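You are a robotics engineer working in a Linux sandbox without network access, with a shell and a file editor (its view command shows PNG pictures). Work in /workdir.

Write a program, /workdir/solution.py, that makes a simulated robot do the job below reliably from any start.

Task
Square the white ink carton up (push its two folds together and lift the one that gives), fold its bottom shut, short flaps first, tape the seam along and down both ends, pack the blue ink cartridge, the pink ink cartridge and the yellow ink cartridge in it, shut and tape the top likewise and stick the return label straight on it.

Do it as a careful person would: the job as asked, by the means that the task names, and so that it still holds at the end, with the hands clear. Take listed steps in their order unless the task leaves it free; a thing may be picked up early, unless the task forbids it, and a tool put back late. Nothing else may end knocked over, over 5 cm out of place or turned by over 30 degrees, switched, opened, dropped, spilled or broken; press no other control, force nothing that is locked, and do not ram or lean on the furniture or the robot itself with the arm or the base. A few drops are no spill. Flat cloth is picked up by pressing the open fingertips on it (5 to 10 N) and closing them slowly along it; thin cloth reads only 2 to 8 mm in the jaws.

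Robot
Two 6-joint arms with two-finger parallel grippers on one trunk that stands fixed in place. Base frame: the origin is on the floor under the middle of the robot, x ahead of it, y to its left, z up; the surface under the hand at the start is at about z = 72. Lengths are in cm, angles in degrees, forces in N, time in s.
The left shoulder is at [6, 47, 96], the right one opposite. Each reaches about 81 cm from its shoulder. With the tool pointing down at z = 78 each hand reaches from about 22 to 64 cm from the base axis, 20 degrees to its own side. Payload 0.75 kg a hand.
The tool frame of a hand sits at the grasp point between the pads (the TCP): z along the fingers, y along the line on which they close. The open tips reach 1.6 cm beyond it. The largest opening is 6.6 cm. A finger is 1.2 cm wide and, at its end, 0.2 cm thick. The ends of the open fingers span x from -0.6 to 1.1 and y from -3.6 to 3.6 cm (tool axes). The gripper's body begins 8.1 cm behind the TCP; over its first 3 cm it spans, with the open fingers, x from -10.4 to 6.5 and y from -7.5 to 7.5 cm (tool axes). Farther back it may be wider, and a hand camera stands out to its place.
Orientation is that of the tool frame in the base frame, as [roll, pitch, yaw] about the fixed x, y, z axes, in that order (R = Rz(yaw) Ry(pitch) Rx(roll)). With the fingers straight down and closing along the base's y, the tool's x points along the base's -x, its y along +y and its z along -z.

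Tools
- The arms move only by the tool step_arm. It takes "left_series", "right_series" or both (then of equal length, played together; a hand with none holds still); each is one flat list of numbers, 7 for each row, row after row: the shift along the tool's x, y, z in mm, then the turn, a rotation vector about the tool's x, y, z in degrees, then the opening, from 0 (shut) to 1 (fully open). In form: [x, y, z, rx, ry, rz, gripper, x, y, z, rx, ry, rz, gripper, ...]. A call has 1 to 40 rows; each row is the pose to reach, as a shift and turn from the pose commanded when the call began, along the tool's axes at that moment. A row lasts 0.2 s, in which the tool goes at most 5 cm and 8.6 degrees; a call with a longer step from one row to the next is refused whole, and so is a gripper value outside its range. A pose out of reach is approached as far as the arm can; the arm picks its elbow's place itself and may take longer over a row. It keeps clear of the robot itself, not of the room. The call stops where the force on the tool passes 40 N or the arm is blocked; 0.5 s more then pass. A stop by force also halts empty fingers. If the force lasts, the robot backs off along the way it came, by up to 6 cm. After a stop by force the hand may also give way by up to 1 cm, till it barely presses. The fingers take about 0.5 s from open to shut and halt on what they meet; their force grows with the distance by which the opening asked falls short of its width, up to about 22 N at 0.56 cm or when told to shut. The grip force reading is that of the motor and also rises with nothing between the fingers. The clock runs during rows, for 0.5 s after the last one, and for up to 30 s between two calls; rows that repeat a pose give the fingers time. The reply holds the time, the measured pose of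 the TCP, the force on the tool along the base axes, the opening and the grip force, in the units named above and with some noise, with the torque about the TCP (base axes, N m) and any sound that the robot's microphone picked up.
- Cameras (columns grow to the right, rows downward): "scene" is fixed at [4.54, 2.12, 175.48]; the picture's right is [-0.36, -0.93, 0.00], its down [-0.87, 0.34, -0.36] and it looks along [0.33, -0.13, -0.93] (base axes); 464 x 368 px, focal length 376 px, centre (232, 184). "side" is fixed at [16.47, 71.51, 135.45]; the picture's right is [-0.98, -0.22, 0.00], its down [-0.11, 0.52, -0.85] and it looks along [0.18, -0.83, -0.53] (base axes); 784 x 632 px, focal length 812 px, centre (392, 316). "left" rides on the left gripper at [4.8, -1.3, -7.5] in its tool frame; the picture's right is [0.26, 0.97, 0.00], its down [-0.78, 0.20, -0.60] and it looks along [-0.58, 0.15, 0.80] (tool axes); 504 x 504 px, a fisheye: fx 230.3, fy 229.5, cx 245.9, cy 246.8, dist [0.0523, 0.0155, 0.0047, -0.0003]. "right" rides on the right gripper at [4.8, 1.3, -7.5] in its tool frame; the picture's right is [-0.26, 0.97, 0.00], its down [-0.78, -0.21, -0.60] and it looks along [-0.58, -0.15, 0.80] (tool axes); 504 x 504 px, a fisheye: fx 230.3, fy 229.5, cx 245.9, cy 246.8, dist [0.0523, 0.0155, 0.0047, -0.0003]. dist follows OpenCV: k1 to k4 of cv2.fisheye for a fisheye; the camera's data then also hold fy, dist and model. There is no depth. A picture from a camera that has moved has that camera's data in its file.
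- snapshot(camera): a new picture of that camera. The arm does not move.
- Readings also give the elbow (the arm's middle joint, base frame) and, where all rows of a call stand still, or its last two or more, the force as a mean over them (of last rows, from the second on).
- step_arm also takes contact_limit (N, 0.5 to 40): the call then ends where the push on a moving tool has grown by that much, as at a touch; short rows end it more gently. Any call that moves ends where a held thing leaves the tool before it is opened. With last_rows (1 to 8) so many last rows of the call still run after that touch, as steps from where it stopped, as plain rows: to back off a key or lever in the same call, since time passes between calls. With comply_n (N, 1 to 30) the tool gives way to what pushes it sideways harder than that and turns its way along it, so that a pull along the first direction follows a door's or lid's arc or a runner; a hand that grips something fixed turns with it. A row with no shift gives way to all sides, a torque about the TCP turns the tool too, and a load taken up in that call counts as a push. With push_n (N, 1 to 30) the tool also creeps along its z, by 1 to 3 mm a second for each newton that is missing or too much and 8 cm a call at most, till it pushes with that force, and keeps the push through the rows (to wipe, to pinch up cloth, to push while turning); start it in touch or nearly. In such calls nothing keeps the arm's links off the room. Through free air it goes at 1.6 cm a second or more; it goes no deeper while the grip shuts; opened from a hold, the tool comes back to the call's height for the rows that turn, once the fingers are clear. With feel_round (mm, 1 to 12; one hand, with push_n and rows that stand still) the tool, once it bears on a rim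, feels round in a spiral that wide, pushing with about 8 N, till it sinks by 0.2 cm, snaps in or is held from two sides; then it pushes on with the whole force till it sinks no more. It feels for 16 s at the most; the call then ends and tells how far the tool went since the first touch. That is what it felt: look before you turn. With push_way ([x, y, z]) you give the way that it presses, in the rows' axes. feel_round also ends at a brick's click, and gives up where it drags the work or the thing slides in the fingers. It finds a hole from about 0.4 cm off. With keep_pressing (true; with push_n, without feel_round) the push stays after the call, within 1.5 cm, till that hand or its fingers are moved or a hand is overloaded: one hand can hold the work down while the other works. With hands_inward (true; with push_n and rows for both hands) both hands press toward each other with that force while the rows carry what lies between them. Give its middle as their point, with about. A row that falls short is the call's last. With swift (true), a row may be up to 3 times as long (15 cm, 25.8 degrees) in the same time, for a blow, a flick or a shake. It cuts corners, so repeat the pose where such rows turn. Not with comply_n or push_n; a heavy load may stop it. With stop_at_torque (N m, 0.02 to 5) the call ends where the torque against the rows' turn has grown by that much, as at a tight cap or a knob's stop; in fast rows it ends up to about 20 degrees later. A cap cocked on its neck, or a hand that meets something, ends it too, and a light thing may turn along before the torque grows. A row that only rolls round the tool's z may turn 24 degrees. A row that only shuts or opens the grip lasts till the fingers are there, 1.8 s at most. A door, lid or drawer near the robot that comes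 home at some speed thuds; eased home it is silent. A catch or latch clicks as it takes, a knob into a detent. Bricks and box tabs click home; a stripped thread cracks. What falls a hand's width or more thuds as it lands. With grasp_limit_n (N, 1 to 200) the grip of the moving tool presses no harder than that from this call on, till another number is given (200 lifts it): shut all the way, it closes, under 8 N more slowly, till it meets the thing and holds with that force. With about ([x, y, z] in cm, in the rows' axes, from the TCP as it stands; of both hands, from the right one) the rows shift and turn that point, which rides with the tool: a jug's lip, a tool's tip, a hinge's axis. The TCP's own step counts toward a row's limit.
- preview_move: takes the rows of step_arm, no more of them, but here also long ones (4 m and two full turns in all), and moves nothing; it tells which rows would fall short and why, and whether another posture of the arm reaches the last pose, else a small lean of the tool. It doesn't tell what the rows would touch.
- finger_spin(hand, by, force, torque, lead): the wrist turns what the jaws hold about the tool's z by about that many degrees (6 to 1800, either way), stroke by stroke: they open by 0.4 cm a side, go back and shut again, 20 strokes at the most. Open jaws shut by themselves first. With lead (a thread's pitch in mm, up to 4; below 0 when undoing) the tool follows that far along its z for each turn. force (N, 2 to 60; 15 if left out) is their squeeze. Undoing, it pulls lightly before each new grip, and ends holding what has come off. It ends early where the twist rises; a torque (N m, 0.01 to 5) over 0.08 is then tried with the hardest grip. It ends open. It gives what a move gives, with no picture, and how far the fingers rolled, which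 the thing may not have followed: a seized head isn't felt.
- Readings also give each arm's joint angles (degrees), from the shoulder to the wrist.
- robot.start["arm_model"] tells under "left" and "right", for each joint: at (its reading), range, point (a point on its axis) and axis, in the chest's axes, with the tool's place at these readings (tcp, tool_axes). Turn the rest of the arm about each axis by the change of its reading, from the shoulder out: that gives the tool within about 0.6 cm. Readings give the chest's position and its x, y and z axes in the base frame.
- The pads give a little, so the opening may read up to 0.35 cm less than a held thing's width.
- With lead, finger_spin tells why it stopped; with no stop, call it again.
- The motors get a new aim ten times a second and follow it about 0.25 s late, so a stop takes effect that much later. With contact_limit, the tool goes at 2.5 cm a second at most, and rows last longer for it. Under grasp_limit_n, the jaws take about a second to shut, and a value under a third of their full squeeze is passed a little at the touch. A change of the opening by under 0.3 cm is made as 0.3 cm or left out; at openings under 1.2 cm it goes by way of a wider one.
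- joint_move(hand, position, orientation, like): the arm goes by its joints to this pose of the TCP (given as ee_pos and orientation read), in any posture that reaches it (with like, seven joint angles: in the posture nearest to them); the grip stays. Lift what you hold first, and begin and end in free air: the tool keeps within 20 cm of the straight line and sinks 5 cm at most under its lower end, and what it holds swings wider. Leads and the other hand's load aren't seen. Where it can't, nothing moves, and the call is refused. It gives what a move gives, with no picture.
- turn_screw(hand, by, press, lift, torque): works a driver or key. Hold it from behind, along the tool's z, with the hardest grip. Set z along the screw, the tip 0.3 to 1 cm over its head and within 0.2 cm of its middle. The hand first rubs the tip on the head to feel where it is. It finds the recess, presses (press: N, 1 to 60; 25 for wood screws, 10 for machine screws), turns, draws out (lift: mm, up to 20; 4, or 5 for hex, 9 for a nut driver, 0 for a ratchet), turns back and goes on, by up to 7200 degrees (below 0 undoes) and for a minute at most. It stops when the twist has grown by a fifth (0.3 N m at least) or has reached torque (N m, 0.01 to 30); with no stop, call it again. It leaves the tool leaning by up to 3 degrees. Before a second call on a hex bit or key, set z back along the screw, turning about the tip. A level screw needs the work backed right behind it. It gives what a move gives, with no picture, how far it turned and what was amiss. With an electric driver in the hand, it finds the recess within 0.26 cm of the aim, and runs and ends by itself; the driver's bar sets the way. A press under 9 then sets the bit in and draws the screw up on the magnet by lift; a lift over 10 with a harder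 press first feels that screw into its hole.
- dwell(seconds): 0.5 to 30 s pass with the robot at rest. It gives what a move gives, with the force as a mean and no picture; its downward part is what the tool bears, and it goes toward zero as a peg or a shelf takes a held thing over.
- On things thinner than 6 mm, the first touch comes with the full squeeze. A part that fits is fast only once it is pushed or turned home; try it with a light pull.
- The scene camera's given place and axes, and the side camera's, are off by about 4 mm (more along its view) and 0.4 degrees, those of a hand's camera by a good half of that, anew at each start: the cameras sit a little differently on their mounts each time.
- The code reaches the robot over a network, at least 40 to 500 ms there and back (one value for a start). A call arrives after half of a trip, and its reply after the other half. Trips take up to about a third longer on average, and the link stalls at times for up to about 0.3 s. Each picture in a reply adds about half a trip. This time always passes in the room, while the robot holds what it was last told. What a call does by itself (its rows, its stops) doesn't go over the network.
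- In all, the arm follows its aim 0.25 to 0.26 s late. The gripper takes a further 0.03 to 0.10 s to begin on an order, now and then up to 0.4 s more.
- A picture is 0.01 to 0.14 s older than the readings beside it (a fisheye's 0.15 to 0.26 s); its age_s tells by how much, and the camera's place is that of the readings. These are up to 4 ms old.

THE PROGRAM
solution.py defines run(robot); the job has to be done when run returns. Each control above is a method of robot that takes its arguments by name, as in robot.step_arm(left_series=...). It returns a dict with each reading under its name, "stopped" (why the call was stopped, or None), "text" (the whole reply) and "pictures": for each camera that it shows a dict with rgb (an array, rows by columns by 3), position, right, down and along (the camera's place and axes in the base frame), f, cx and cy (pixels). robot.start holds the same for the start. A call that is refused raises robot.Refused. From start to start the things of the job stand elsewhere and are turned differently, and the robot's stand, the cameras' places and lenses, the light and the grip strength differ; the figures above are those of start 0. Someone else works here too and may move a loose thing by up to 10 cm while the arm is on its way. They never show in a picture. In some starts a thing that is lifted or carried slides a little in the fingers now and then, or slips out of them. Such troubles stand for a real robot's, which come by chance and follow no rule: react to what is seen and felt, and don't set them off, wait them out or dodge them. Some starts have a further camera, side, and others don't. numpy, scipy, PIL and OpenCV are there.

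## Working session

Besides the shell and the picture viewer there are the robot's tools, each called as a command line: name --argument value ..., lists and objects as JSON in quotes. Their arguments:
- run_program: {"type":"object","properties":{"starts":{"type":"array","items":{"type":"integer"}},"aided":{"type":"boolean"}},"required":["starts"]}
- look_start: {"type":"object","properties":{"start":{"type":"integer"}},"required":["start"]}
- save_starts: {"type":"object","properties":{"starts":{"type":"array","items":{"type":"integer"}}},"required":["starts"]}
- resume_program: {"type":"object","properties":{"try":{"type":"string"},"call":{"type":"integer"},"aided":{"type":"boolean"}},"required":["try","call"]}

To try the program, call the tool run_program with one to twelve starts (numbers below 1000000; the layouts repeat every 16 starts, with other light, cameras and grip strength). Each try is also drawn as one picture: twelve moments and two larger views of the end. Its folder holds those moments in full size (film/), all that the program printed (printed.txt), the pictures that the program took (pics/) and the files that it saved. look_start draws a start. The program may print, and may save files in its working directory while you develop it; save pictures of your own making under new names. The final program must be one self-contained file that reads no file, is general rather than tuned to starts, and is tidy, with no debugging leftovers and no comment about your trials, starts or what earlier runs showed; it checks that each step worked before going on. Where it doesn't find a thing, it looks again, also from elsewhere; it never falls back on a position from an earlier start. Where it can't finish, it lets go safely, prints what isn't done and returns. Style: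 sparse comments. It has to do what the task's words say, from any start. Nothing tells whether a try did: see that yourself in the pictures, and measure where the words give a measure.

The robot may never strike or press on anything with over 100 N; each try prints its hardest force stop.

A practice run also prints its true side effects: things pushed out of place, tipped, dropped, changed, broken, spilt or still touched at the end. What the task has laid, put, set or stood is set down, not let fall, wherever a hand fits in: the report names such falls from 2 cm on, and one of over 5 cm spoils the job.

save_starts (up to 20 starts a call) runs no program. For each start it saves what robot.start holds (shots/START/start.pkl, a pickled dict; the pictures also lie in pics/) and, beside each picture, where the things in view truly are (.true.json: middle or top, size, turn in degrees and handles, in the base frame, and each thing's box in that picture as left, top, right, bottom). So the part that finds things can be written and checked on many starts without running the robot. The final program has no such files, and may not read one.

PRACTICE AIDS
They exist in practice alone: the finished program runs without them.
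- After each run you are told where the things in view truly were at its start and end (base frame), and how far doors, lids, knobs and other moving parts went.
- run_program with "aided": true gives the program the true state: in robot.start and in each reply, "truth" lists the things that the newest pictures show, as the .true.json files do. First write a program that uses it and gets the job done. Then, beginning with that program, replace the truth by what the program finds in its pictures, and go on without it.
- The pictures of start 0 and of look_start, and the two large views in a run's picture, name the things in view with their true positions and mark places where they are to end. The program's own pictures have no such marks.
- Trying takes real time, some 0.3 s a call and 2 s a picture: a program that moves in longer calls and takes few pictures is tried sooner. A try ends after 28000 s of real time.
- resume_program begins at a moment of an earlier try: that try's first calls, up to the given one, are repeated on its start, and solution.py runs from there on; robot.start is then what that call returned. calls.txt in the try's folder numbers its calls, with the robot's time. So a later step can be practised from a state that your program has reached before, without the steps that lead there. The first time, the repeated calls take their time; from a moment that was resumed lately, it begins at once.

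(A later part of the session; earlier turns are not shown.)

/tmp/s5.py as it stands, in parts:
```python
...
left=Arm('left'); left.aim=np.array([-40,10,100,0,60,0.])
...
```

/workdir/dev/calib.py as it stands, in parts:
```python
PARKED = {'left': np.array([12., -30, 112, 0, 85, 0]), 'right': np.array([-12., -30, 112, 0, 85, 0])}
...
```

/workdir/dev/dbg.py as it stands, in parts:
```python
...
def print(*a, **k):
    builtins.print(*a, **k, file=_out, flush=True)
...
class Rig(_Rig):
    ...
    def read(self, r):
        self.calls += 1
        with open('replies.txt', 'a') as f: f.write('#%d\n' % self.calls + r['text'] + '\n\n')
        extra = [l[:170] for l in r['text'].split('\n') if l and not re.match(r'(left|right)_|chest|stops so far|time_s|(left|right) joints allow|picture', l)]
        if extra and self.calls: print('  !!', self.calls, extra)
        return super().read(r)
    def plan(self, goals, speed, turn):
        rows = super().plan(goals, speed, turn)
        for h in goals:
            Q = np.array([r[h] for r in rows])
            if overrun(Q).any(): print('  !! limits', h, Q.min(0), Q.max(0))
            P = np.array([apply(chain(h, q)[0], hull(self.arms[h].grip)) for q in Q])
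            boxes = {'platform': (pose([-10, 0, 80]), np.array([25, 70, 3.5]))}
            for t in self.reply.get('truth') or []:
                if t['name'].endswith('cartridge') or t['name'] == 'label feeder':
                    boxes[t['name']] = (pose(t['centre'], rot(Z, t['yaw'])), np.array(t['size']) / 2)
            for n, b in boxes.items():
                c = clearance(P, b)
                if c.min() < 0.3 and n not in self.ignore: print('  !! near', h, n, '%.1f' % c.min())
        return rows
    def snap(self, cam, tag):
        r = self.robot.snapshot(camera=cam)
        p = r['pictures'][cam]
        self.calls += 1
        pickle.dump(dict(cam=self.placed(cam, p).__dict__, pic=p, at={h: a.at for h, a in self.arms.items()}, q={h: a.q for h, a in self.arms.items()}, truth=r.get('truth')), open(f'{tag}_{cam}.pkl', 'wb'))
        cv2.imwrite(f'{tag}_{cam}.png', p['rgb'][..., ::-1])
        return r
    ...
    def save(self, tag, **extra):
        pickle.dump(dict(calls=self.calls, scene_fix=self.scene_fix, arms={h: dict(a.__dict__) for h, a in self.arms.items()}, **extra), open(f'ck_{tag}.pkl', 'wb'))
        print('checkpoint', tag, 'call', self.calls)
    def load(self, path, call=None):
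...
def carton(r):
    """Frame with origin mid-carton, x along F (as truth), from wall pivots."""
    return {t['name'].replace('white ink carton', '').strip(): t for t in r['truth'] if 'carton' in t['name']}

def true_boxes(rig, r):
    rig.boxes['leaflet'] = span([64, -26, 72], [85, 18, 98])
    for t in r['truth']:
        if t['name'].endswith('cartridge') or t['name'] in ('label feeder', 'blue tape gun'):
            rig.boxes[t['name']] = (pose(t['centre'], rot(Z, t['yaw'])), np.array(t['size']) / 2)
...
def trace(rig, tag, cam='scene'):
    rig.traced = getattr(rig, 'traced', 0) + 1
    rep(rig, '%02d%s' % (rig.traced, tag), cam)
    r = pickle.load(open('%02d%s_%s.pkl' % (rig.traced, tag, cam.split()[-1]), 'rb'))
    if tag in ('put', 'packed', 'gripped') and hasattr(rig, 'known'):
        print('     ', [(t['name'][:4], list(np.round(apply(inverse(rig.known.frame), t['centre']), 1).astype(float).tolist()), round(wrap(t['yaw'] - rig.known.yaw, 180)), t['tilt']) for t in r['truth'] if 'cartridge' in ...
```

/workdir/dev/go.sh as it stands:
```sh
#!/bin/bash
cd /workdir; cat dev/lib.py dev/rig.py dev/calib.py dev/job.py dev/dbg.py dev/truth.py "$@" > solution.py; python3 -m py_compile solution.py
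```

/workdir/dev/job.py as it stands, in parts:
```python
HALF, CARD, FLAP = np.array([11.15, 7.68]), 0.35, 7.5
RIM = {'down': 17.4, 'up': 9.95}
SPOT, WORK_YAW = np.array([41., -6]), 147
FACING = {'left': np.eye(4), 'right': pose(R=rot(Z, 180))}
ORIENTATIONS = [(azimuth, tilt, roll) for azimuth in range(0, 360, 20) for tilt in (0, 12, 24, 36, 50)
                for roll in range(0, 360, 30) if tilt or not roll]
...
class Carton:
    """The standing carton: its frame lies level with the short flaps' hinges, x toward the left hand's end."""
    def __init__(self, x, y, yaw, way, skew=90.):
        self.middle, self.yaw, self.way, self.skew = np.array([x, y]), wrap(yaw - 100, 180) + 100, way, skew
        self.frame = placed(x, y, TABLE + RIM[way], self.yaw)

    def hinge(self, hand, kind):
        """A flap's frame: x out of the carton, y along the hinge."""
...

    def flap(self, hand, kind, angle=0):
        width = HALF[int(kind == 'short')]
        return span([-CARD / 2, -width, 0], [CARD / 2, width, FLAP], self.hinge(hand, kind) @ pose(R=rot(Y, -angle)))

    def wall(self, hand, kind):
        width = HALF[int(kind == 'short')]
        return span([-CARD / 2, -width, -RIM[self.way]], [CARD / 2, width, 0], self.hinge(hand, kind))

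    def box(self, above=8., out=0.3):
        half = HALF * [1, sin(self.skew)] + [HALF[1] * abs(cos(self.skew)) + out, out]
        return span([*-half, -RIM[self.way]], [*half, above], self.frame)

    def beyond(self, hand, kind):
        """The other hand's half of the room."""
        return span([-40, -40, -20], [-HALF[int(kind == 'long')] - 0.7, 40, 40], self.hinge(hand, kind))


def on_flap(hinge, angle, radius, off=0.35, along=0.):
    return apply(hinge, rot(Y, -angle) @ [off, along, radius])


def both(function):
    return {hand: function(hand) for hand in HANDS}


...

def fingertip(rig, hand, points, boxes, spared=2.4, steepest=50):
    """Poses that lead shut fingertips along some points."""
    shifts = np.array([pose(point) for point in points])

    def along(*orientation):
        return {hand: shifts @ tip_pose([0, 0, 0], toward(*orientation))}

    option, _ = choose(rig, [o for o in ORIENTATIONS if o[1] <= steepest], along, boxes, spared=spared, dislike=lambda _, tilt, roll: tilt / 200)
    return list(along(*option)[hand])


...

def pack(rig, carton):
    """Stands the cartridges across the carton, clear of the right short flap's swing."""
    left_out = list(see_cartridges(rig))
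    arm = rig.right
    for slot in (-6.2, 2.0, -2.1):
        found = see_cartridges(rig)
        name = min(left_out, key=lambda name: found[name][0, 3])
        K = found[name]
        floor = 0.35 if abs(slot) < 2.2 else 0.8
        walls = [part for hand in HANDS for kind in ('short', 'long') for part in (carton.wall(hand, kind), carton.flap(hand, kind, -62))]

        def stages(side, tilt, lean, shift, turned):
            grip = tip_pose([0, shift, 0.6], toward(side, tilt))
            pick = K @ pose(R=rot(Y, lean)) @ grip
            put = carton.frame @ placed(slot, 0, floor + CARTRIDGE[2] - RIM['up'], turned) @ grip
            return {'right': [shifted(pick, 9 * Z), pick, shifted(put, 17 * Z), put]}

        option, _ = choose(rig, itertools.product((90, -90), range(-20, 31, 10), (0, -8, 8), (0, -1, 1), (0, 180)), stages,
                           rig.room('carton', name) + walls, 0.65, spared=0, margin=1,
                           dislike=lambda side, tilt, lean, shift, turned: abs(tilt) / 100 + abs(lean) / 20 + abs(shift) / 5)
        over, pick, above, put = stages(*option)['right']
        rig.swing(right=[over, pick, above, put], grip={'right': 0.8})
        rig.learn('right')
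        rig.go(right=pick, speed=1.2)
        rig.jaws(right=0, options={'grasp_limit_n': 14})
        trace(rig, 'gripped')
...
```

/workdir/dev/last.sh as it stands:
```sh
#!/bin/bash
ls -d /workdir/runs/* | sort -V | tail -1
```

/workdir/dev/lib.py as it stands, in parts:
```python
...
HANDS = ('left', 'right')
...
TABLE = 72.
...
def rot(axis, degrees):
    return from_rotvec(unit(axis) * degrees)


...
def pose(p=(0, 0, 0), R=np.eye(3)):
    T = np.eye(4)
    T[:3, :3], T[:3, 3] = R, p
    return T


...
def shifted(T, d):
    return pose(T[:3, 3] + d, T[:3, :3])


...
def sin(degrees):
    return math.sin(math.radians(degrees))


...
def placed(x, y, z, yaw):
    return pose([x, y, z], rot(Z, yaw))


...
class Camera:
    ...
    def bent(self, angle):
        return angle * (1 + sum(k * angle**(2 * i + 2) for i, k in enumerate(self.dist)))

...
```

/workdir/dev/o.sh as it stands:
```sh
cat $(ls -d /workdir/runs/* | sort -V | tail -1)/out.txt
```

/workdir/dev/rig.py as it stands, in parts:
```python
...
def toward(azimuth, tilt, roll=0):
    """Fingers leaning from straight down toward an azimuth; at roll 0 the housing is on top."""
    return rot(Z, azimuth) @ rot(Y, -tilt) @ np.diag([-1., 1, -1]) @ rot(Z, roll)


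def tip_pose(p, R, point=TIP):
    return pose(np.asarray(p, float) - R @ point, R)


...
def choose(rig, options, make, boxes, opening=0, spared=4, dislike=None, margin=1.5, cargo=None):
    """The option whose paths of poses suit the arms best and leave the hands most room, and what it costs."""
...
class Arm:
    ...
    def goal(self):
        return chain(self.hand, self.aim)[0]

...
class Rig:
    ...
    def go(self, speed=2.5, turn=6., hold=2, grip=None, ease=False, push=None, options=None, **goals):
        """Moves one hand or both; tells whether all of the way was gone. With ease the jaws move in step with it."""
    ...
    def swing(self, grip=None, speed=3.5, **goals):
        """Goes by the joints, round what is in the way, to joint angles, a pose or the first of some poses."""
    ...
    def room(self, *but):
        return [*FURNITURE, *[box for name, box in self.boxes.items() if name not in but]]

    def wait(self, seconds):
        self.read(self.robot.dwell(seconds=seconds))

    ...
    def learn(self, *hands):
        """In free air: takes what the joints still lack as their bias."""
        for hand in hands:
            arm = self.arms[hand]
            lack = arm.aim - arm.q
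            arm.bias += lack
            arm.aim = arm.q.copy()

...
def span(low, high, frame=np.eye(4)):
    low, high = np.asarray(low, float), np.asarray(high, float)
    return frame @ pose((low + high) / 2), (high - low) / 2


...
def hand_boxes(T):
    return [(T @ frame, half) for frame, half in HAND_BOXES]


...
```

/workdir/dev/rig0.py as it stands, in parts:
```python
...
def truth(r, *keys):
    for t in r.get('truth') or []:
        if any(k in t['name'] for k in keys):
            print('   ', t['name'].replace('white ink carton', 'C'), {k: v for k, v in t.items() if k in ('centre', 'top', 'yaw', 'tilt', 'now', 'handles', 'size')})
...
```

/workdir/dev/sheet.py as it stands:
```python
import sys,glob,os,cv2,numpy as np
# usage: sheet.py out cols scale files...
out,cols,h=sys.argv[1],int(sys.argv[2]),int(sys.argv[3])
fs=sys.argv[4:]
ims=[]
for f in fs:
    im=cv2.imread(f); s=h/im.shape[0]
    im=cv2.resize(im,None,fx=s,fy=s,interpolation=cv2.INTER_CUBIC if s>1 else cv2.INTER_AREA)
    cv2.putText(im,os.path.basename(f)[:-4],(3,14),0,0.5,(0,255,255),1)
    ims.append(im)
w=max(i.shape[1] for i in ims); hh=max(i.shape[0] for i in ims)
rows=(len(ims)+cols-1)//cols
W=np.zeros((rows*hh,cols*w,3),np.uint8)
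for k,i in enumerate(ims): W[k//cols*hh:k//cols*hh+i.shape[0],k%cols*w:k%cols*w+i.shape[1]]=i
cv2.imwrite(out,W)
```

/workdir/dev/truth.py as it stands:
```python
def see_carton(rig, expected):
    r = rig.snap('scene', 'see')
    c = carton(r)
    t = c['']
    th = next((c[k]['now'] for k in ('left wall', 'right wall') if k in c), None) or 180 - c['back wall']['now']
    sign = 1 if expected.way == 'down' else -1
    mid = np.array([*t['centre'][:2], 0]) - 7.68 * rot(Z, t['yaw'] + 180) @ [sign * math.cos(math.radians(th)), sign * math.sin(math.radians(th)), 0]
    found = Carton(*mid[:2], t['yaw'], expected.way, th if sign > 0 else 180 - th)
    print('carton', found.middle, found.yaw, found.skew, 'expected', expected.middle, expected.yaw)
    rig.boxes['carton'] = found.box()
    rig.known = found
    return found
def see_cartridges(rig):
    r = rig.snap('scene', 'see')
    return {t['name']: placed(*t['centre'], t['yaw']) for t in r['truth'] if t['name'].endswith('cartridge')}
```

```bash
cd /workdir; dev/o.sh; tail -5 $(dev/last.sh)/printed.txt
```

```text
carton [40.73 -3.22] 56.0 92.6 expected [40 -4] 56.0
  choose stages ['left', 'right'] [  1.    0.4  50.  -20. ] 11.79
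carton [40.84 -5.19] 97.0 92.6 expected [41. -6.] 96.95
  choose stages ['left', 'right'] [-1.  1. 50. 20.] 2.27
carton [40.22 -5.47] 146.0 92.6 expected [41. -6.] 147.0
checkpoint steered call 351
  choose along ['left'] [280  24 270] 0.93
  choose along ['right'] [ 80  24 180] 0.58
01splayed l 47.7,5.1,81.6 lag -0.0,0.6,-0.9 F -2,0,4 | r 33.0,-16.5,81.1 lag -0.3,-0.2,-0.4 F 0,0,4 |  C=[44.3, 0.2, 77.2]/-34/90 bb=90 bt=-108 fb=90 ft=-100 lb=90 LW=87 rb=90
02released l 47.8,5.5,92.8 lag -0.0,0.2,-0.1 F 1,-0,-1 | r 32.7,-16.7,92.5 lag 0.0,0.1,0.2 F 0,1,-1 |  C=[44.4, 0.3, 77.2]/-34/90 bb=90 bt=-64 fb=90 ft=-58 LW=87 rb=90
carton [39.82 -5.87] 146.0 92.6 expected [40.22 -5.47] 146.0
  choose along ['left'] [320  12 300] 0.15
  choose along ['right'] [ 60  24 120] 0.23
03splayed l 26.1,3.8,80.6 lag -0.3,-0.2,-0.4 F -0,1,2 | r 53.9,-14.8,80.7 lag -0.0,-0.6,-0.4 F -3,-0,1 |  C=[43.7, 1.0, 77.2]/-34/90 bb=90 fb=90 ft=-58 lb=90 lt=-105 LW=87 rb=90 rt=-105
04released l 25.8,3.8,92.0 lag -0.0,-0.2,0.3 F -0,1,-1 | r 53.8,-15.2,92.2 lag 0.1,-0.1,0.1 F -4,-2,-2 |  C=[43.7, 0.9, 77.2]/-35/90 bt=-64 fb=90 ft=-58 lb=90 lt=-62 LW=87 rb=90 rt=-61
carton [39.01 -5.18] 145.0 92.6 expected [39.82 -5.87] 146.0
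checkpoint splayed call 367
  choose stages ['right'] [ 90  10   0   0 180] 2.06
05gripped l 29.6,52.0,107.6 lag 0.2,0.1,0.4 F 1,-1,-1 | r 34.5,-34.0,75.3 lag -0.2,-0.0,-0.1 F 0,-1,-0 |  C=[43.7, 0.9, 77.2]/-35/90 bb=90 bt=-64 fb=90 lb=90 LW=87 rb=90 rt=-61
      [('blue', [-12.8, 26.2, -7.3], 38, 0), ('pink', [-30.6, 13.4, -7.3], -47, 0), ('yell', [-24.1, 18.3, -7.3], 34, 0)]
2.94
  !! near right blue ink cartridge -1.5
  !! near right blue ink cartridge -1.3
  !! near right blue ink cartridge -1.3
  !! near right blue ink cartridge -1.5
06put l 29.7,52.0,107.6 lag 0.2,0.1,0.4 F 1,-1,1 | r 44.1,-8.9,76.0 lag 0.0,0.2,0.0 F 2,3,-2 |  C=[43.7, 0.9, 77.2]/-35/90 bb=90 bt=-64 fb=90 ft=-58 lb=90 lt=-62 LW=87 rb=90 rt=-61
      [('blue', [-6.0, 0.2, -6.6], 0, 0), ('pink', [-30.6, 13.4, -7.3], -47, 0), ('yell', [-24.1, 18.3, -7.3], 34, 0)]
  !! near right blue ink cartridge -1.5
07packed l 29.7,52.0,107.6 lag 0.2,0.1,0.4 F 1,1,-1 | r 44.1,-8.8,92.9 lag -0.1,0.1,0.1 F 4,4,2 |  C=[43.7, 0.9, 77.2]/-35/90 bb=90 bt=-64 fb=90 ft=-58 lb=90 lt=-62 LW=87 rb=90 rt=-61
      [('blue', [-6.0, 0.2, -6.6], 0, 0), ('pink', [-30.6, 13.4, -7.3], -47, 0), ('yell', [-24.1, 18.3, -7.3], 34, 0)]
  choose stages ['right'] [ 90  10   0   0 180] 0.97
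  !! near right pink ink cartridge 0.3
08gripped l 29.6,52.0,107.6 lag 0.2,0.1,0.4 F 0,-0,1 | r 48.4,-33.9,75.2 lag -0.2,-0.1,-0.0 F 1,-0,-0 |  C=[43.7, 0.9, 77.2]/-35/90 bb=90 bt=-64 fb=90 ft=-58 lb=90 rb=90 rt=-61
      [('blue', [-6.0, 0.2, -6.6], 0, 0), ('pink', [-30.8, 13.3, -7.3], -47, 0), ('yell', [-24.2, 18.2, -7.3], 34, 0)]
2.94
  !! near right yellow ink cartridge -1.5
  !! near right yellow ink cartridge -1.4
  !! near right yellow ink cartridge -1.5
  !! near right yellow ink cartridge -1.4
09put l 29.6,52.0,107.7 lag 0.2,0.1,0.4 F -0,-1,-1 | r 37.6,-4.1,76.0 lag -0.2,0.1,-0.4 F 1,2,4 |  C=[43.7, 0.9, 77.2]/-35/90 bb=90 bt=-64 fb=90 ft=-58 lb=90 lt=-62 LW=87 rb=90
      [('blue', [-6.0, 0.2, -6.6], 0, 0), ('pink', [-30.8, 13.3, -7.3], -47, 0), ('yell', [2.1, 0.2, -6.6], 0, 0)]
  !! near right yellow ink cartridge -1.4
10packed l 29.6,52.0,107.7 lag 0.2,0.1,0.4 F -0,1,-0 | r 37.5,-4.2,92.6 lag -0.1,0.2,-0.1 F 2,3,1 |  C=[43.7, 0.9, 77.2]/-35/90 bb=90 bt=-64 fb=90 ft=-58 lb=90 lt=-62 LW=87 rt=-61
      [('blue', [-6.0, 0.2, -6.6], 0, 0), ('pink', [-30.8, 13.3, -7.3], -47, 0), ('yell', [1.6, 0.3, -6.7], 0, 8)]
  choose stages ['right'] [ 90   0   0   0 180] 0.53
11gripped l 29.6,52.0,107.7 lag 0.2,0.1,0.4 F 1,0,0 | r 56.8,-33.7,75.6 lag -0.2,-0.0,-0.4 F -0,-0,-0 |  C=[43.7, 0.9, 77.2]/-35/90 bb=90 bt=-64 fb=90 ft=-58 rb=90 rt=-61
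      [('blue', [-6.0, 0.2, -6.6], 0, 0), ('pink', [-30.6, 13.0, -7.3], -47, 0), ('yell', [1.6, 0.3, -6.7], 0, 8)]
2.94
  !! near right pink ink cartridge -1.4
  !! near right pink ink cartridge -1.4
  !! near right pink ink cartridge -1.4
  !! near right pink ink cartridge -1.4
12put l 29.6,52.0,107.7 lag 0.2,0.1,0.4 F -0,-0,-1 | r 41.0,-6.3,76.1 lag -0.3,-0.0,-0.5 F 0,-1,1 |  C=[43.7, 0.9, 77.2]/-35/90 bb=90 bt=-64 fb=90 ft=-58 lb=90 lt=-62 LW=87 rb=90 rt=-61
      [('blue', [-6.0, 0.2, -6.6], 0, 0), ('pink', [-2.0, -0.1, -6.7], 1, 1), ('yell', [2.2, 0.4, -6.7], 5, 10)]
  !! near right pink ink cartridge -1.4
  !! near right blue ink cartridge 0.3
13packed l 29.6,52.0,107.7 lag 0.2,0.1,0.4 F 0,0,-2 | r 40.9,-6.5,92.3 lag -0.1,0.1,0.3 F -0,0,-1 |  C=[43.6, 0.9, 77.2]/-35/90 bb=90 bt=-64 fb=90 ft=-58 lb=90 lt=-62 LW=87 rb=90 rt=-61
      [('blue', [-6.9, 0.2, -6.6], 1, 0), ('pink', [-2.1, -0.1, -6.9], 1, 0), ('yell', [3.6, 0.5, -6.6], 5, 0)]
checkpoint packed call 411
```

```bash
cd /workdir; D=$(dev/last.sh); python3 dev/sheet.py v/s.png 3 420 $D/06put_side.png $D/09put_side.png $D/12put_side.png $D/04released_scene.png $D/10packed_scene.png $D/13packed_scene.png
```

```text
(no output)
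```

View /workdir/v/s.png

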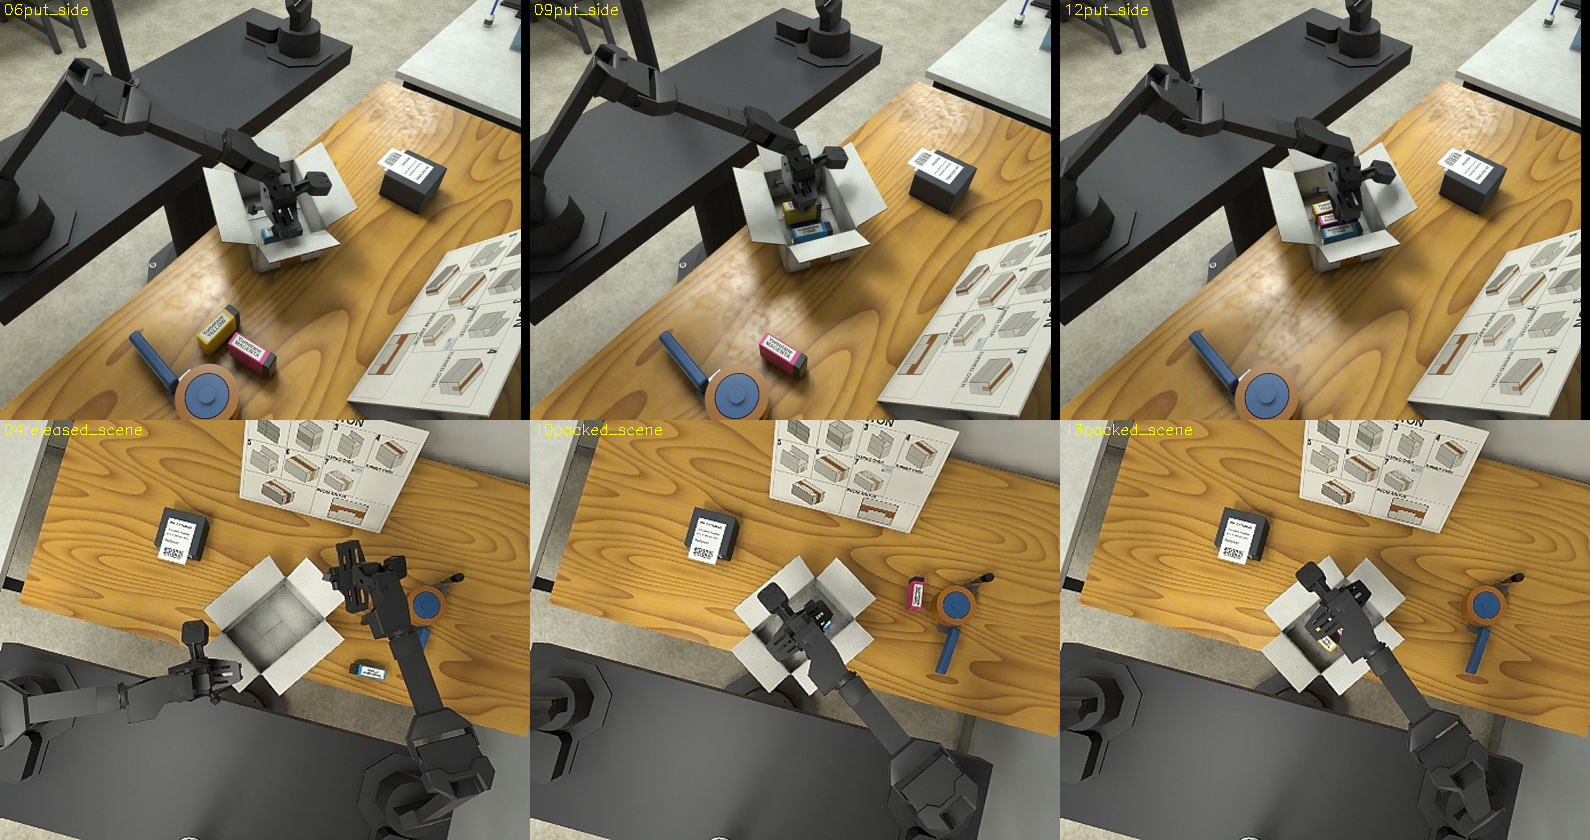

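```bash
cd /workdir; python3 - <<'EOF'
s=open('dev/job.py').read()
a=s.index('def fingertip'); b=s.index('def pack(')
s=s[:a]+'''def fingertip(rig, hand, points, boxes, allowed, spared=2.4):
    """Poses that lead shut fingertips along some points."""
    shifts = np.array([pose(point) for point in points])

    def along(*orientation):
        return {hand: shifts @ tip_pose([0, 0, 0], toward(*orientation))}

    option, _ = choose(rig, [o for o in ORIENTATIONS if allowed(toward(*o)[:, 2])], along, boxes, spared=spared,
                       dislike=lambda azimuth, tilt, roll: tilt / 200)
    return list(along(*option)[hand])


def splay(rig, carton, kind):
    """Bends a pair of flaps outward to make room for the hand."""

    def path(hand):
        points = [on_flap(carton.hinge(hand, kind), angle, 6, -0.4) for angle in np.linspace(35, -74, 5)]
        boxes = [*rig.room('carton'), carton.beyond(hand, kind), carton.box(0), *carton.flaps(OTHER[kind])]
        return fingertip(rig, hand, [points[0] + 5 * Z, *points, points[-1] + 4 * Z, points[-1] + 10 * Z], boxes, lambda z: z[2] < -0.9)

    paths = both(path)
    rig.swing(**paths, grip=both(lambda hand: 0))
    rig.learn(*HANDS)
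    rig.go(**both(lambda hand: paths[hand][1:-2]), speed=1.2)
    rig.wait(6)
    rig.go(**both(lambda hand: paths[hand][-2:]), speed=1.5)
    carton.bent[kind] = -44
    rig.boxes['carton'] = carton.box()
    trace(rig, 'splayed')


def fold(rig, carton, kind, hands, angle):
    """Pushes flaps over with the fingertips, which stay on them."""
    start = carton.bent[kind]

    def path(hand):
        hinge = carton.hinge(hand, kind)
        points = [on_flap(hinge, a, r) for a, r in ((start - 22, 10), (start - 22, 8.5), *[(a, 5.5) for a in np.linspace(start - 10, angle, 6)])]
        boxes = [*rig.room('carton'), carton.box(0, 0.2), *carton.flaps('long' if kind == 'short' else None)]
        boxes += [carton.beyond(hand, kind)] if len(hands) > 1 else hand_boxes(rig.arms[OTHER[hand]].goal)
        return fingertip(rig, hand, [points[0] + 5 * Z, *points[1:]], boxes, lambda z: z @ hinge[:3, 0] < (0.55 if start else 0.2) * z[2])

    paths = {hand: path(hand) for hand in hands}
    rig.swing(**paths, grip={hand: 0 for hand in hands})
    rig.learn(*hands)
    rig.go(**{hand: paths[hand][1:5] for hand in hands}, speed=1.2)
    trace(rig, 'half')
    rig.go(**{hand: paths[hand][5:] for hand in hands}, speed=1.2)
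    trace(rig, 'folded', 'side scene')


def withdraw(rig, carton, kind, hands):
    """Lets folded flaps come up gently."""
    path = lambda hand: [tip_pose(on_flap(carton.hinge(hand, kind), a, r), rig.arms[hand].goal[:3, :3]) for a, r in ((60, 6), (35, 7.5), (20, 13))]
    rig.go(**{hand: path(hand) for hand in hands}, push={hand: 0 * Z for hand in hands}, speed=1.5, hold=1)


def crease(rig, carton, hand):
    """Pinches a short flap against its wall, so that it stays down."""
    hinge = carton.hinge(hand, 'short')

    def stages(azimuth, tilt, along):
        return {hand: [hinge @ tip_pose([-inside, along, z], toward(azimuth, tilt)) for inside, z in ((2.2, 9), (2.2, -2.7), (0.5, -2.7), (0.7, 0), (0.7, 10))]}

    options = itertools.product([side + turn for side in (90, -90) for turn in (-20, -10, 0, 10, 20)], (0, 8, 16), (-2, -1, 0, 1, 2))
    option, _ = choose(rig, options, stages, [*rig.room('carton'), *carton.flaps('long'), *hand_boxes(rig.arms[OTHER[hand]].goal)], 1,
                       dislike=lambda azimuth, tilt, along: abs(abs(azimuth) - 90) / 100 + abs(along) / 20)
    above, astride, shut, loose, clear = stages(*option)[hand]
    rig.swing(**{hand: [above, astride, shut]}, grip={hand: 1})
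    rig.learn(hand)
    rig.go(**{hand: astride}, speed=1.2, push={hand: -4 * Z}, hold=1)
    rig.go(**{hand: shut}, speed=0.3, grip={hand: 0.26}, ease=True)
    trace(rig, 'creased', 'side scene')
    rig.wait(6)
    rig.go(**{hand: loose}, speed=0.8, grip={hand: 0.4}, push={hand: 0 * Z}, hold=1)
    rig.go(**{hand: clear}, hold=1)
    trace(rig, 'sprung')


def shut(rig, carton):
    """Short flaps first: the left one is creased and the right one held down, till a long flap traps them."""
    fold(rig, carton, 'short', HANDS, 102)
    rig.wait(2)
    withdraw(rig, carton, 'short', ['left'])
    crease(rig, carton, 'left')
    rig.save('creased')
    fold(rig, carton, 'long', ['left'], 92)
    rig.go(left=rig.left.goal, push={'left': -8 * Z}, hold=1)
    rig.go(right=shifted(rig.right.goal, 10 * Z))
    trace(rig, 'unpinned')
    fold(rig, carton, 'long', ['right'], 95)
    rig.wait(6)
    withdraw(rig, carton, 'long', HANDS)
    trace(rig, 'shut', 'side scene')


'''+s[b:]
s=s.replace('''        self.frame = placed(x, y, TABLE + RIM[way], self.yaw)
''','''        self.frame = placed(x, y, TABLE + RIM[way], self.yaw)
        self.bent = {'short': 0, 'long': 0}
''')
a=s.index('    def flap(self'); b=s.index('    def wall(')
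s=s[:a]+'''    def flaps(self, *kinds):
        return [span([-CARD / 2, -HALF[int(kind == 'short')], 0], [CARD / 2, HALF[int(kind == 'short')], FLAP],
                     self.hinge(hand, kind) @ pose(R=rot(Y, -self.bent[kind]))) for hand in HANDS for kind in kinds if kind]

'''+s[b:]
s=s.replace('''    def box(self, above=8., out=0.3):
''','''    def box(self, above=8., out=None):
        out = out or 0.3 + FLAP * sin(-min(0, *self.bent.values()))
''')
s=s.replace("walls = [part for hand in HANDS for kind in ('short', 'long') for part in (carton.wall(hand, kind), carton.flap(hand, kind, -62))]","walls = [carton.wall(hand, kind) for hand in HANDS for kind in carton.bent] + carton.flaps(*carton.bent)")
s=s.replace("for slot in (-6.2, 2.0, -2.1):","for slot in (-6.3, -2.1, 2.1):").replace("range(-20, 31, 10), (0, -8, 8)","range(-15, 21, 5), (0, -8, 8)")
s=s.replace("FACING = ","OTHER = {'left': 'right', 'right': 'left', 'short': 'long', 'long': 'short'}\nFACING = ")
s=s.replace("for tilt in (0, 12, 24, 36, 50)","for tilt in (0, 12, 24, 36, 48, 60)")
open('dev/job.py','w').write(s)
s=open('dev/truth.py').read()
s=s.replace("    print('carton', found","    found.bent = dict(expected.bent)\n    print('carton', found")
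open('dev/truth.py','w').write(s)
s=open('dev/dbg.py').read()
s=s.replace("""                if c.min() < 0.3 and n not in self.ignore""","""                if c.min() < 0.3 and n not in self.ignore and (n in self.boxes or n == 'platform')""")
open('dev/dbg.py','w').write(s)
EOF
cat > dev/e38.py <<'EOF'
def run(robot):
    rig = Rig(robot)
    rig.load('057_start11/ck_steered.pkl')
    true_boxes(rig, rig.snap('scene', 's0'))
    c = see_carton(rig, Carton(40, -4, 146, 'up'))
    splay(rig, c, 'long')
    c = see_carton(rig, c)
    splay(rig, c, 'short')
    c = see_carton(rig, c)
    rig.swing(**PARKED)
    pack(rig, c)
    rig.save('packed')
    c = see_carton(rig, c)
    shut(rig, c)
    rig.save('shut')
EOF
dev/go.sh dev/e38.py
```

```text
(no output)
```

resume_program --try "057_start11" --call 351 --aided true

```text
start 11: the program ran to its end; ended at 884 s after 97 calls; force stops 0; side effects: none; picture: runs/058_start11/film.png
truly, at the start (base frame, cm): blue ink cartridge middle [34.3, -34.0, 74.6], turned 3.0 degrees; white ink carton inside top [43.3, 0.0, 79.8], turned -90.0 degrees; pink ink cartridge middle [56.4, -33.7, 74.6], turned -82.0 degrees; yellow ink cartridge middle [47.7, -34.0, 74.6], turned 2.0 degrees; return label middle [55.3, 25.5, 79.5], turned -90.0 degrees; white ink carton left bottom flap middle [39.3, 3.5, 72.8], turned to 0.0 degrees (shut 90.0, open 0.0); white ink carton front bottom flap middle [38.9, 0.0, 72.2], turned to 0.0 degrees (shut 90.0, open 0.0); white ink carton left wall middle [47.8, 3.5, 72.8], turned to 2.0 degrees (shut 90.0, open 0.0); white ink carton right bottom flap middle [39.3, -18.5, 72.4], turned to -0.0 degrees (shut 90.0, open 0.0); white ink carton back bottom flap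 middle [38.9, -15.0, 73.1], turned to 0.0 degrees (shut 90.0, open 0.0); white ink carton left top flap middle [56.3, 3.5, 72.8], turned to 0.0 degrees (shut 90.0, open 0.0); white ink carton right wall middle [47.8, -18.5, 72.4], turned to 2.0 degrees (shut 90.0, open 0.0); white ink carton back wall middle [47.8, -15.0, 73.1], turned to 178.0 degrees (shut 90.0, open 0.0); white ink carton front top flap middle [56.7, 0.0, 72.2], turned to 0.0 degrees (shut 90.0, open 0.0); blue tape gun middle [51.2, -47.3, 74.9], turned -2.0 degrees; label feeder middle [57.9, 25.5, 75.7], turned -90.0 degrees
truly, at the end (base frame, cm): white ink carton middle [42.6, 0.8, 77.2], turned -34.0 degrees; white ink carton inside top [38.3, -5.5, 72.8], turned -34.0 degrees; pink ink cartridge middle [36.9, -3.8, 75.1], turned -32.0 degrees; yellow ink cartridge middle [39.9, -6.2, 74.9], turned -32.0 degrees; return label middle [55.3, 25.5, 79.5], turned -90.0 degrees; white ink carton back top flap middle [36.1, -9.8, 84.7], turned to 51.0 degrees (shut 90.0, open 0.0); white ink carton front top flap middle [40.9, -1.7, 84.7], turned to 52.1 degrees (shut 90.0, open 0.0); white ink carton right top flap middle [44.5, -10.0, 82.0], turned to 88.7 degrees (shut 90.0, open 0.0); white ink carton left top flap middle [32.5, -1.4, 81.7], turned to 93.3 degrees (shut 90.0, open 0.0); white ink carton back wall middle [34.5, -12.2, 77.2], turned to 92.6 degrees (shut 90.0, open 0.0); white ink carton right wall middle [47.8, -12.0, 77.2], turned to 87.4 degrees (shut 90.0, open 0.0); white ink carton left wall middle [29.3, 0.6, 77.2], turned to 87.4 degrees (shut 90.0, open 0.0); white ink carton back bottom flap middle [36.6, -9.1, 72.2], turned to 90.0 degrees (shut 90.0, open 0.0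); white ink carton front bottom flap middle [40.4, -2.3, 72.2], turned to 90.0 degrees (shut 90.0, open 0.0); white ink carton right bottom flap middle [44.5, -10.0, 72.5], turned to 89.7 degrees (shut 90.0, open 0.0); white ink carton left bottom flap middle [32.5, -1.4, 72.5], turned to 89.7 degrees (shut 90.0, open 0.0)
truly, parts that move: white ink carton left bottom flap turns from 90 (shut) to 0 (open) degrees: 0 at the start, 0 to 89.9 on the way, 89.7 at the end; white ink carton front bottom flap turns from 90 (shut) to 0 (open) degrees: 0 at the start, 0 to 90.2 on the way, 90 at the end; white ink carton left wall turns from 90 (shut) to 0 (open) degrees: 2 at the start, 2 to 87.4 on the way, 87.4 at the end; white ink carton right bottom flap turns from 90 (shut) to 0 (open) degrees: -0 at the start, -0 to 92.2 on the way, 89.7 at the end; white ink carton back bottom flap turns from 90 (shut) to 0 (open) degrees: 0 at the start, 0 to 90.3 on the way, 90 at the end; white ink carton left top flap turns from 90 (shut) to 0 (open) degrees: 0 at the start, -67.7 to 155.1 on the way, 93.3 at the end; white ink carton right wall turns from 90 (shut) to 0 (open) degrees: 2 at the start, 2 to 87.4 on the way, 87.4 at the end; white ink carton back wall turns from 90 (shut) to 0 (open) degrees: 178 at the start, 92.6 to 178 on the way, 92.6 at the end
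```

```bash
cd /workdir; dev/o.sh | cut -c1-230; tail -5 $(dev/last.sh)/printed.txt
```

```text
carton [40.22 -5.47] 146.0 92.6 expected [40 -4] 146.0
  choose along ['left'] [280  24 270] 0.88
  choose along ['right'] [ 80  24 180] 0.58
01splayed l 47.6,5.3,94.6 lag 0.1,0.3,-0.2 F 2,-2,-1 | r 32.6,-16.6,94.3 lag 0.1,0.1,0.1 F -0,-1,-0 |  C=[44.4, 0.3, 77.2]/-34/90 bb=90 bt=-39 fb=90 ft=-35 lb=90 LW=87
carton [39.82 -5.87] 146.0 92.6 expected [40.22 -5.47] 146.0
  choose along ['left'] [320  12 300] 0.15
  choose along ['right'] [ 80  24 180] 0.2
02splayed l 25.9,3.5,93.7 lag 0.0,-0.0,0.3 F 1,-1,-1 | r 53.7,-15.1,94.1 lag 0.1,-0.2,-0.1 F -3,-1,-1 |  C=[43.6, 1.1, 77.2]/-34/90 bt=-39 fb=90 ft=-35 lb=90 lt=-38 LW=87 rb=90 rt=-39
carton [39.02 -5.07] 146.0 92.6 expected [39.82 -5.87] 146.0
  choose stages ['right'] [ 90  20   0   0 180] 2.88
03gripped l 29.6,52.0,107.6 lag 0.2,0.1,0.4 F 0,0,-0 | r 34.3,-33.9,75.2 lag -0.0,-0.1,0.0 F 1,0,-0 |  C=[43.6, 1.1, 77.2]/-34/90 bb=90 bt=-39 fb=90 lb=90 LW=87 rb=90 rt=-39
      [('blue', [-12.3, 26.6, -7.3], 37, 0), ('pink', [-30.4, 14.0, -7.3], -48, 0), ('yell', [-23.8, 18.9, -7.3], 33, 0)]
2.94
04put l 29.7,52.0,107.7 lag 0.1,0.1,0.4 F -1,-0,-0 | r 44.4,-8.4,76.3 lag -0.1,-0.2,-0.3 F 3,4,2 |  C=[43.5, 0.9, 77.8]/-34/92 bb=90 bt=-40 fb=90 ft=-35 lb=90 LW=87 rb=90 rt=-40
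      [('blue', [-6.0, -0.2, -6.1], 0, 0), ('pink', [-30.4, 14.0, -7.3], -48, 0), ('yell', [-23.8, 18.9, -7.3], 33, 0)]
05packed l 29.7,52.0,107.7 lag 0.1,0.1,0.4 F -1,0,-0 | r 44.2,-8.4,92.9 lag 0.1,-0.2,0.1 F 2,2,1 |  C=[43.5, 0.5, 77.2]/-35/90 bb=90 bt=-39 fb=90 ft=-35 lb=90 lt=-38 LW=87 rb=90 rt=-39
      [('blue', [-6.2, 0.5, -6.6], -1, 0), ('pink', [-30.4, 14.0, -7.3], -48, 0), ('yell', [-23.8, 18.9, -7.3], 33, 0)]
  choose stages ['right'] [ 90   5  -8   0 180] 0.82
06gripped l 29.7,52.0,107.7 lag 0.1,0.1,0.3 F -0,-0,-0 | r 48.4,-33.9,75.2 lag -0.3,-0.1,-0.0 F 1,1,-0 |  C=[43.5, 0.5, 77.2]/-35/90 bb=90 bt=-39 fb=90 ft=-35 lb=90 rb=90 rt=-39
      [('blue', [-6.2, 0.5, -6.6], -1, 0), ('pink', [-30.4, 14.0, -7.3], -48, 0), ('yell', [-23.8, 18.9, -7.3], 33, 0)]
3.09
07put l 29.7,52.0,107.7 lag 0.2,0.1,0.3 F 1,-0,0 | r 40.9,-6.2,75.7 lag -0.2,-0.0,-0.1 F 4,4,2 |  C=[43.5, 0.5, 77.2]/-35/90 bb=90 bt=-39 fb=90 ft=-35 lb=90 lt=-38 LW=87 rb=90 rt=-39
      [('blue', [-6.3, 0.4, -6.6], -1, 0), ('pink', [-30.4, 14.0, -7.3], -48, 0), ('yell', [-1.8, 0.3, -6.8], 0, 6)]
08packed l 29.7,52.0,107.7 lag 0.2,0.1,0.3 F 0,0,0 | r 40.7,-6.3,92.7 lag 0.0,0.1,-0.1 F -4,-5,-3 |  C=[43.5, 0.5, 77.2]/-35/90 bb=90 bt=-39 fb=90 ft=-35 lb=90 lt=-38 LW=87 rb=90 rt=-39
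      [('blue', [-7.0, 0.4, -6.6], 3, 0), ('pink', [-30.4, 14.0, -7.3], -48, 0), ('yell', [-1.6, 0.1, -6.9], 0, 0)]
  choose stages ['right'] [ 90   5   0   0 180] 0.35
09gripped l 29.7,52.0,107.7 lag 0.2,0.1,0.3 F -1,0,0 | r 56.5,-33.6,75.6 lag -0.1,-0.1,-0.4 F -0,-0,1 |  C=[43.5, 0.5, 77.2]/-35/90 bb=90 bt=-39 fb=90 ft=-35 rb=90 rt=-39
      [('blue', [-7.0, 0.4, -6.6], 3, 0), ('pink', [-30.2, 13.7, -7.3], -47, 0), ('yell', [-1.6, 0.1, -6.9], 0, 0)]
2.94
10put l 29.7,52.0,107.7 lag 0.2,0.1,0.3 F 0,0,0 | r 37.6,-3.8,76.3 lag -0.3,-0.1,-0.7 F 0,0,1 |  C=[43.5, 0.5, 77.2]/-35/90 bb=90 bt=-39 fb=90 ft=-35 lb=90 lt=-38 LW=87 rb=90
      [('blue', [-7.0, 0.4, -6.6], 3, 0), ('pink', [2.2, -0.3, -6.6], 0, 0), ('yell', [-1.6, 0.1, -6.9], 0, 0)]
11packed l 29.7,52.0,107.7 lag 0.2,0.1,0.3 F 1,-1,-1 | r 37.5,-3.9,92.6 lag -0.2,0.0,-0.0 F 4,6,1 |  C=[43.5, 0.5, 77.2]/-35/90 bb=90 bt=-39 fb=90 ft=-35 lb=90 lt=-38 LW=87 rt=-39
      [('blue', [-7.0, 0.4, -6.6], 3, 0), ('pink', [1.7, -0.2, -6.7], 0, 9), ('yell', [-2.4, 0.1, -6.9], 1, 0)]
checkpoint packed call 411
carton [38.81 -5.58] 145.0 92.6 expected [39.02 -5.07] 146.0
  choose along ['left'] [340  36  90] 1.41
  choose along ['right'] [100  48 270] 3.65
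12half l 30.1,0.5,87.6 lag -0.0,0.1,-0.1 F -2,4,-0 | r 47.9,-12.0,87.6 lag -0.3,0.3,-0.2 F 5,0,-0 |  C=[43.2, 0.6, 77.2]/-35/90 bb=90 bt=-39 ft=-35 lb=90 lt=5 LW=87 rb=90 rt=13
13folded l 34.4,-2.6,81.8 lag -0.3,0.3,-0.7 F 1,0,2 | r 43.8,-8.8,81.6 lag -0.3,-0.0,-0.4 F 3,1,2 |  C=[43.2, 0.6, 77.2]/-35/90 bb=90 bt=-39 fb=90 ft=-35 lb=90 lt=93 LW=87 rb=90 rt=97
  choose stages ['left'] [90 16  0] 0.27
14creased l 30.4,0.8,78.9 lag -0.3,-0.2,0.4 F 1,-0,0 | r 43.6,-8.7,81.6 lag -0.2,-0.2,-0.4 F -0,0,2 |  C=[42.9, 1.0, 77.2]/-36/90 bb=90 bt=-39 fb=90 ft=-35 lb=90 lt=155 LW=87 rb=90 rt=97
15sprung l 30.3,0.4,92.0 lag -0.0,-0.0,-0.1 F 2,-1,-1 | r 43.6,-8.7,81.6 lag -0.1,-0.2,-0.5 F -1,1,1 |  C=[42.9, 1.0, 77.2]/-36/90 bb=90 bt=-39 fb=90 ft=-35 lb=90 lt=93 LW=87 rb=90 rt=97
checkpoint creased call 429
  choose along ['left'] [260  36   0] 0.45
16half l 43.8,0.8,87.8 lag -0.6,-0.1,0.0 F 0,3,-2 | r 43.6,-8.7,81.6 lag -0.1,-0.2,-0.5 F -2,1,2 |  C=[42.5, 0.7, 77.2]/-34/90 bb=90 bt=-39 fb=90 ft=-1 lb=90 lt=93 LW=87 rb=90 rt=97
17folded l 40.9,-4.0,84.2 lag -0.8,0.2,-1.7 F -6,11,7 | r 43.7,-8.8,81.6 lag -0.2,-0.0,-0.4 F -1,-2,2 |  C=[42.5, 0.6, 77.2]/-34/90 bb=90 bt=-39 fb=90 ft=72 lb=90 lt=93 LW=87 rb=90 rt=97
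18unpinned l 40.7,-4.2,83.4 lag -0.7,0.4,-0.9 F 2,-1,7 | r 43.4,-8.9,91.3 lag 0.1,0.1,-0.2 F 2,1,-0 |  C=[42.5, 0.6, 77.2]/-34/90 bb=90 bt=-39 fb=90 ft=82 lb=90 lt=93 LW=87 rb=90 rt=89
  choose along ['right'] [100  48 270] 0.79
19half l 40.7,-4.1,83.1 lag -0.6,0.3,-0.6 F 2,-0,6 | r 34.4,-11.7,88.0 lag 0.1,-0.1,-0.1 F -3,-2,-1 |  C=[42.6, 0.7, 77.2]/-34/90 bb=90 bt=12 fb=90 ft=86 lb=90 lt=93 LW=87 rb=90 rt=89
20folded l 40.7,-4.0,83.0 lag -0.7,0.2,-0.5 F -0,1,6 | r 37.9,-7.1,82.8 lag -0.3,-0.3,-0.6 F -1,-1,3 |  C=[42.6, 0.8, 77.2]/-34/90 bb=90 bt=88 fb=90 ft=88 lt=93 LW=87 rb=90 rt=90
21shut l 41.1,-2.8,94.7 lag -0.2,0.1,-0.1 F 5,-4,1 | r 36.8,-8.5,94.6 lag -0.0,0.0,0.0 F 1,1,-1 |  C=[42.6, 0.8, 77.2]/-34/90 bb=90 bt=51 fb=90 ft=52 lb=90 lt=93 LW=87 rb=90 rt=89
checkpoint shut call 448
```

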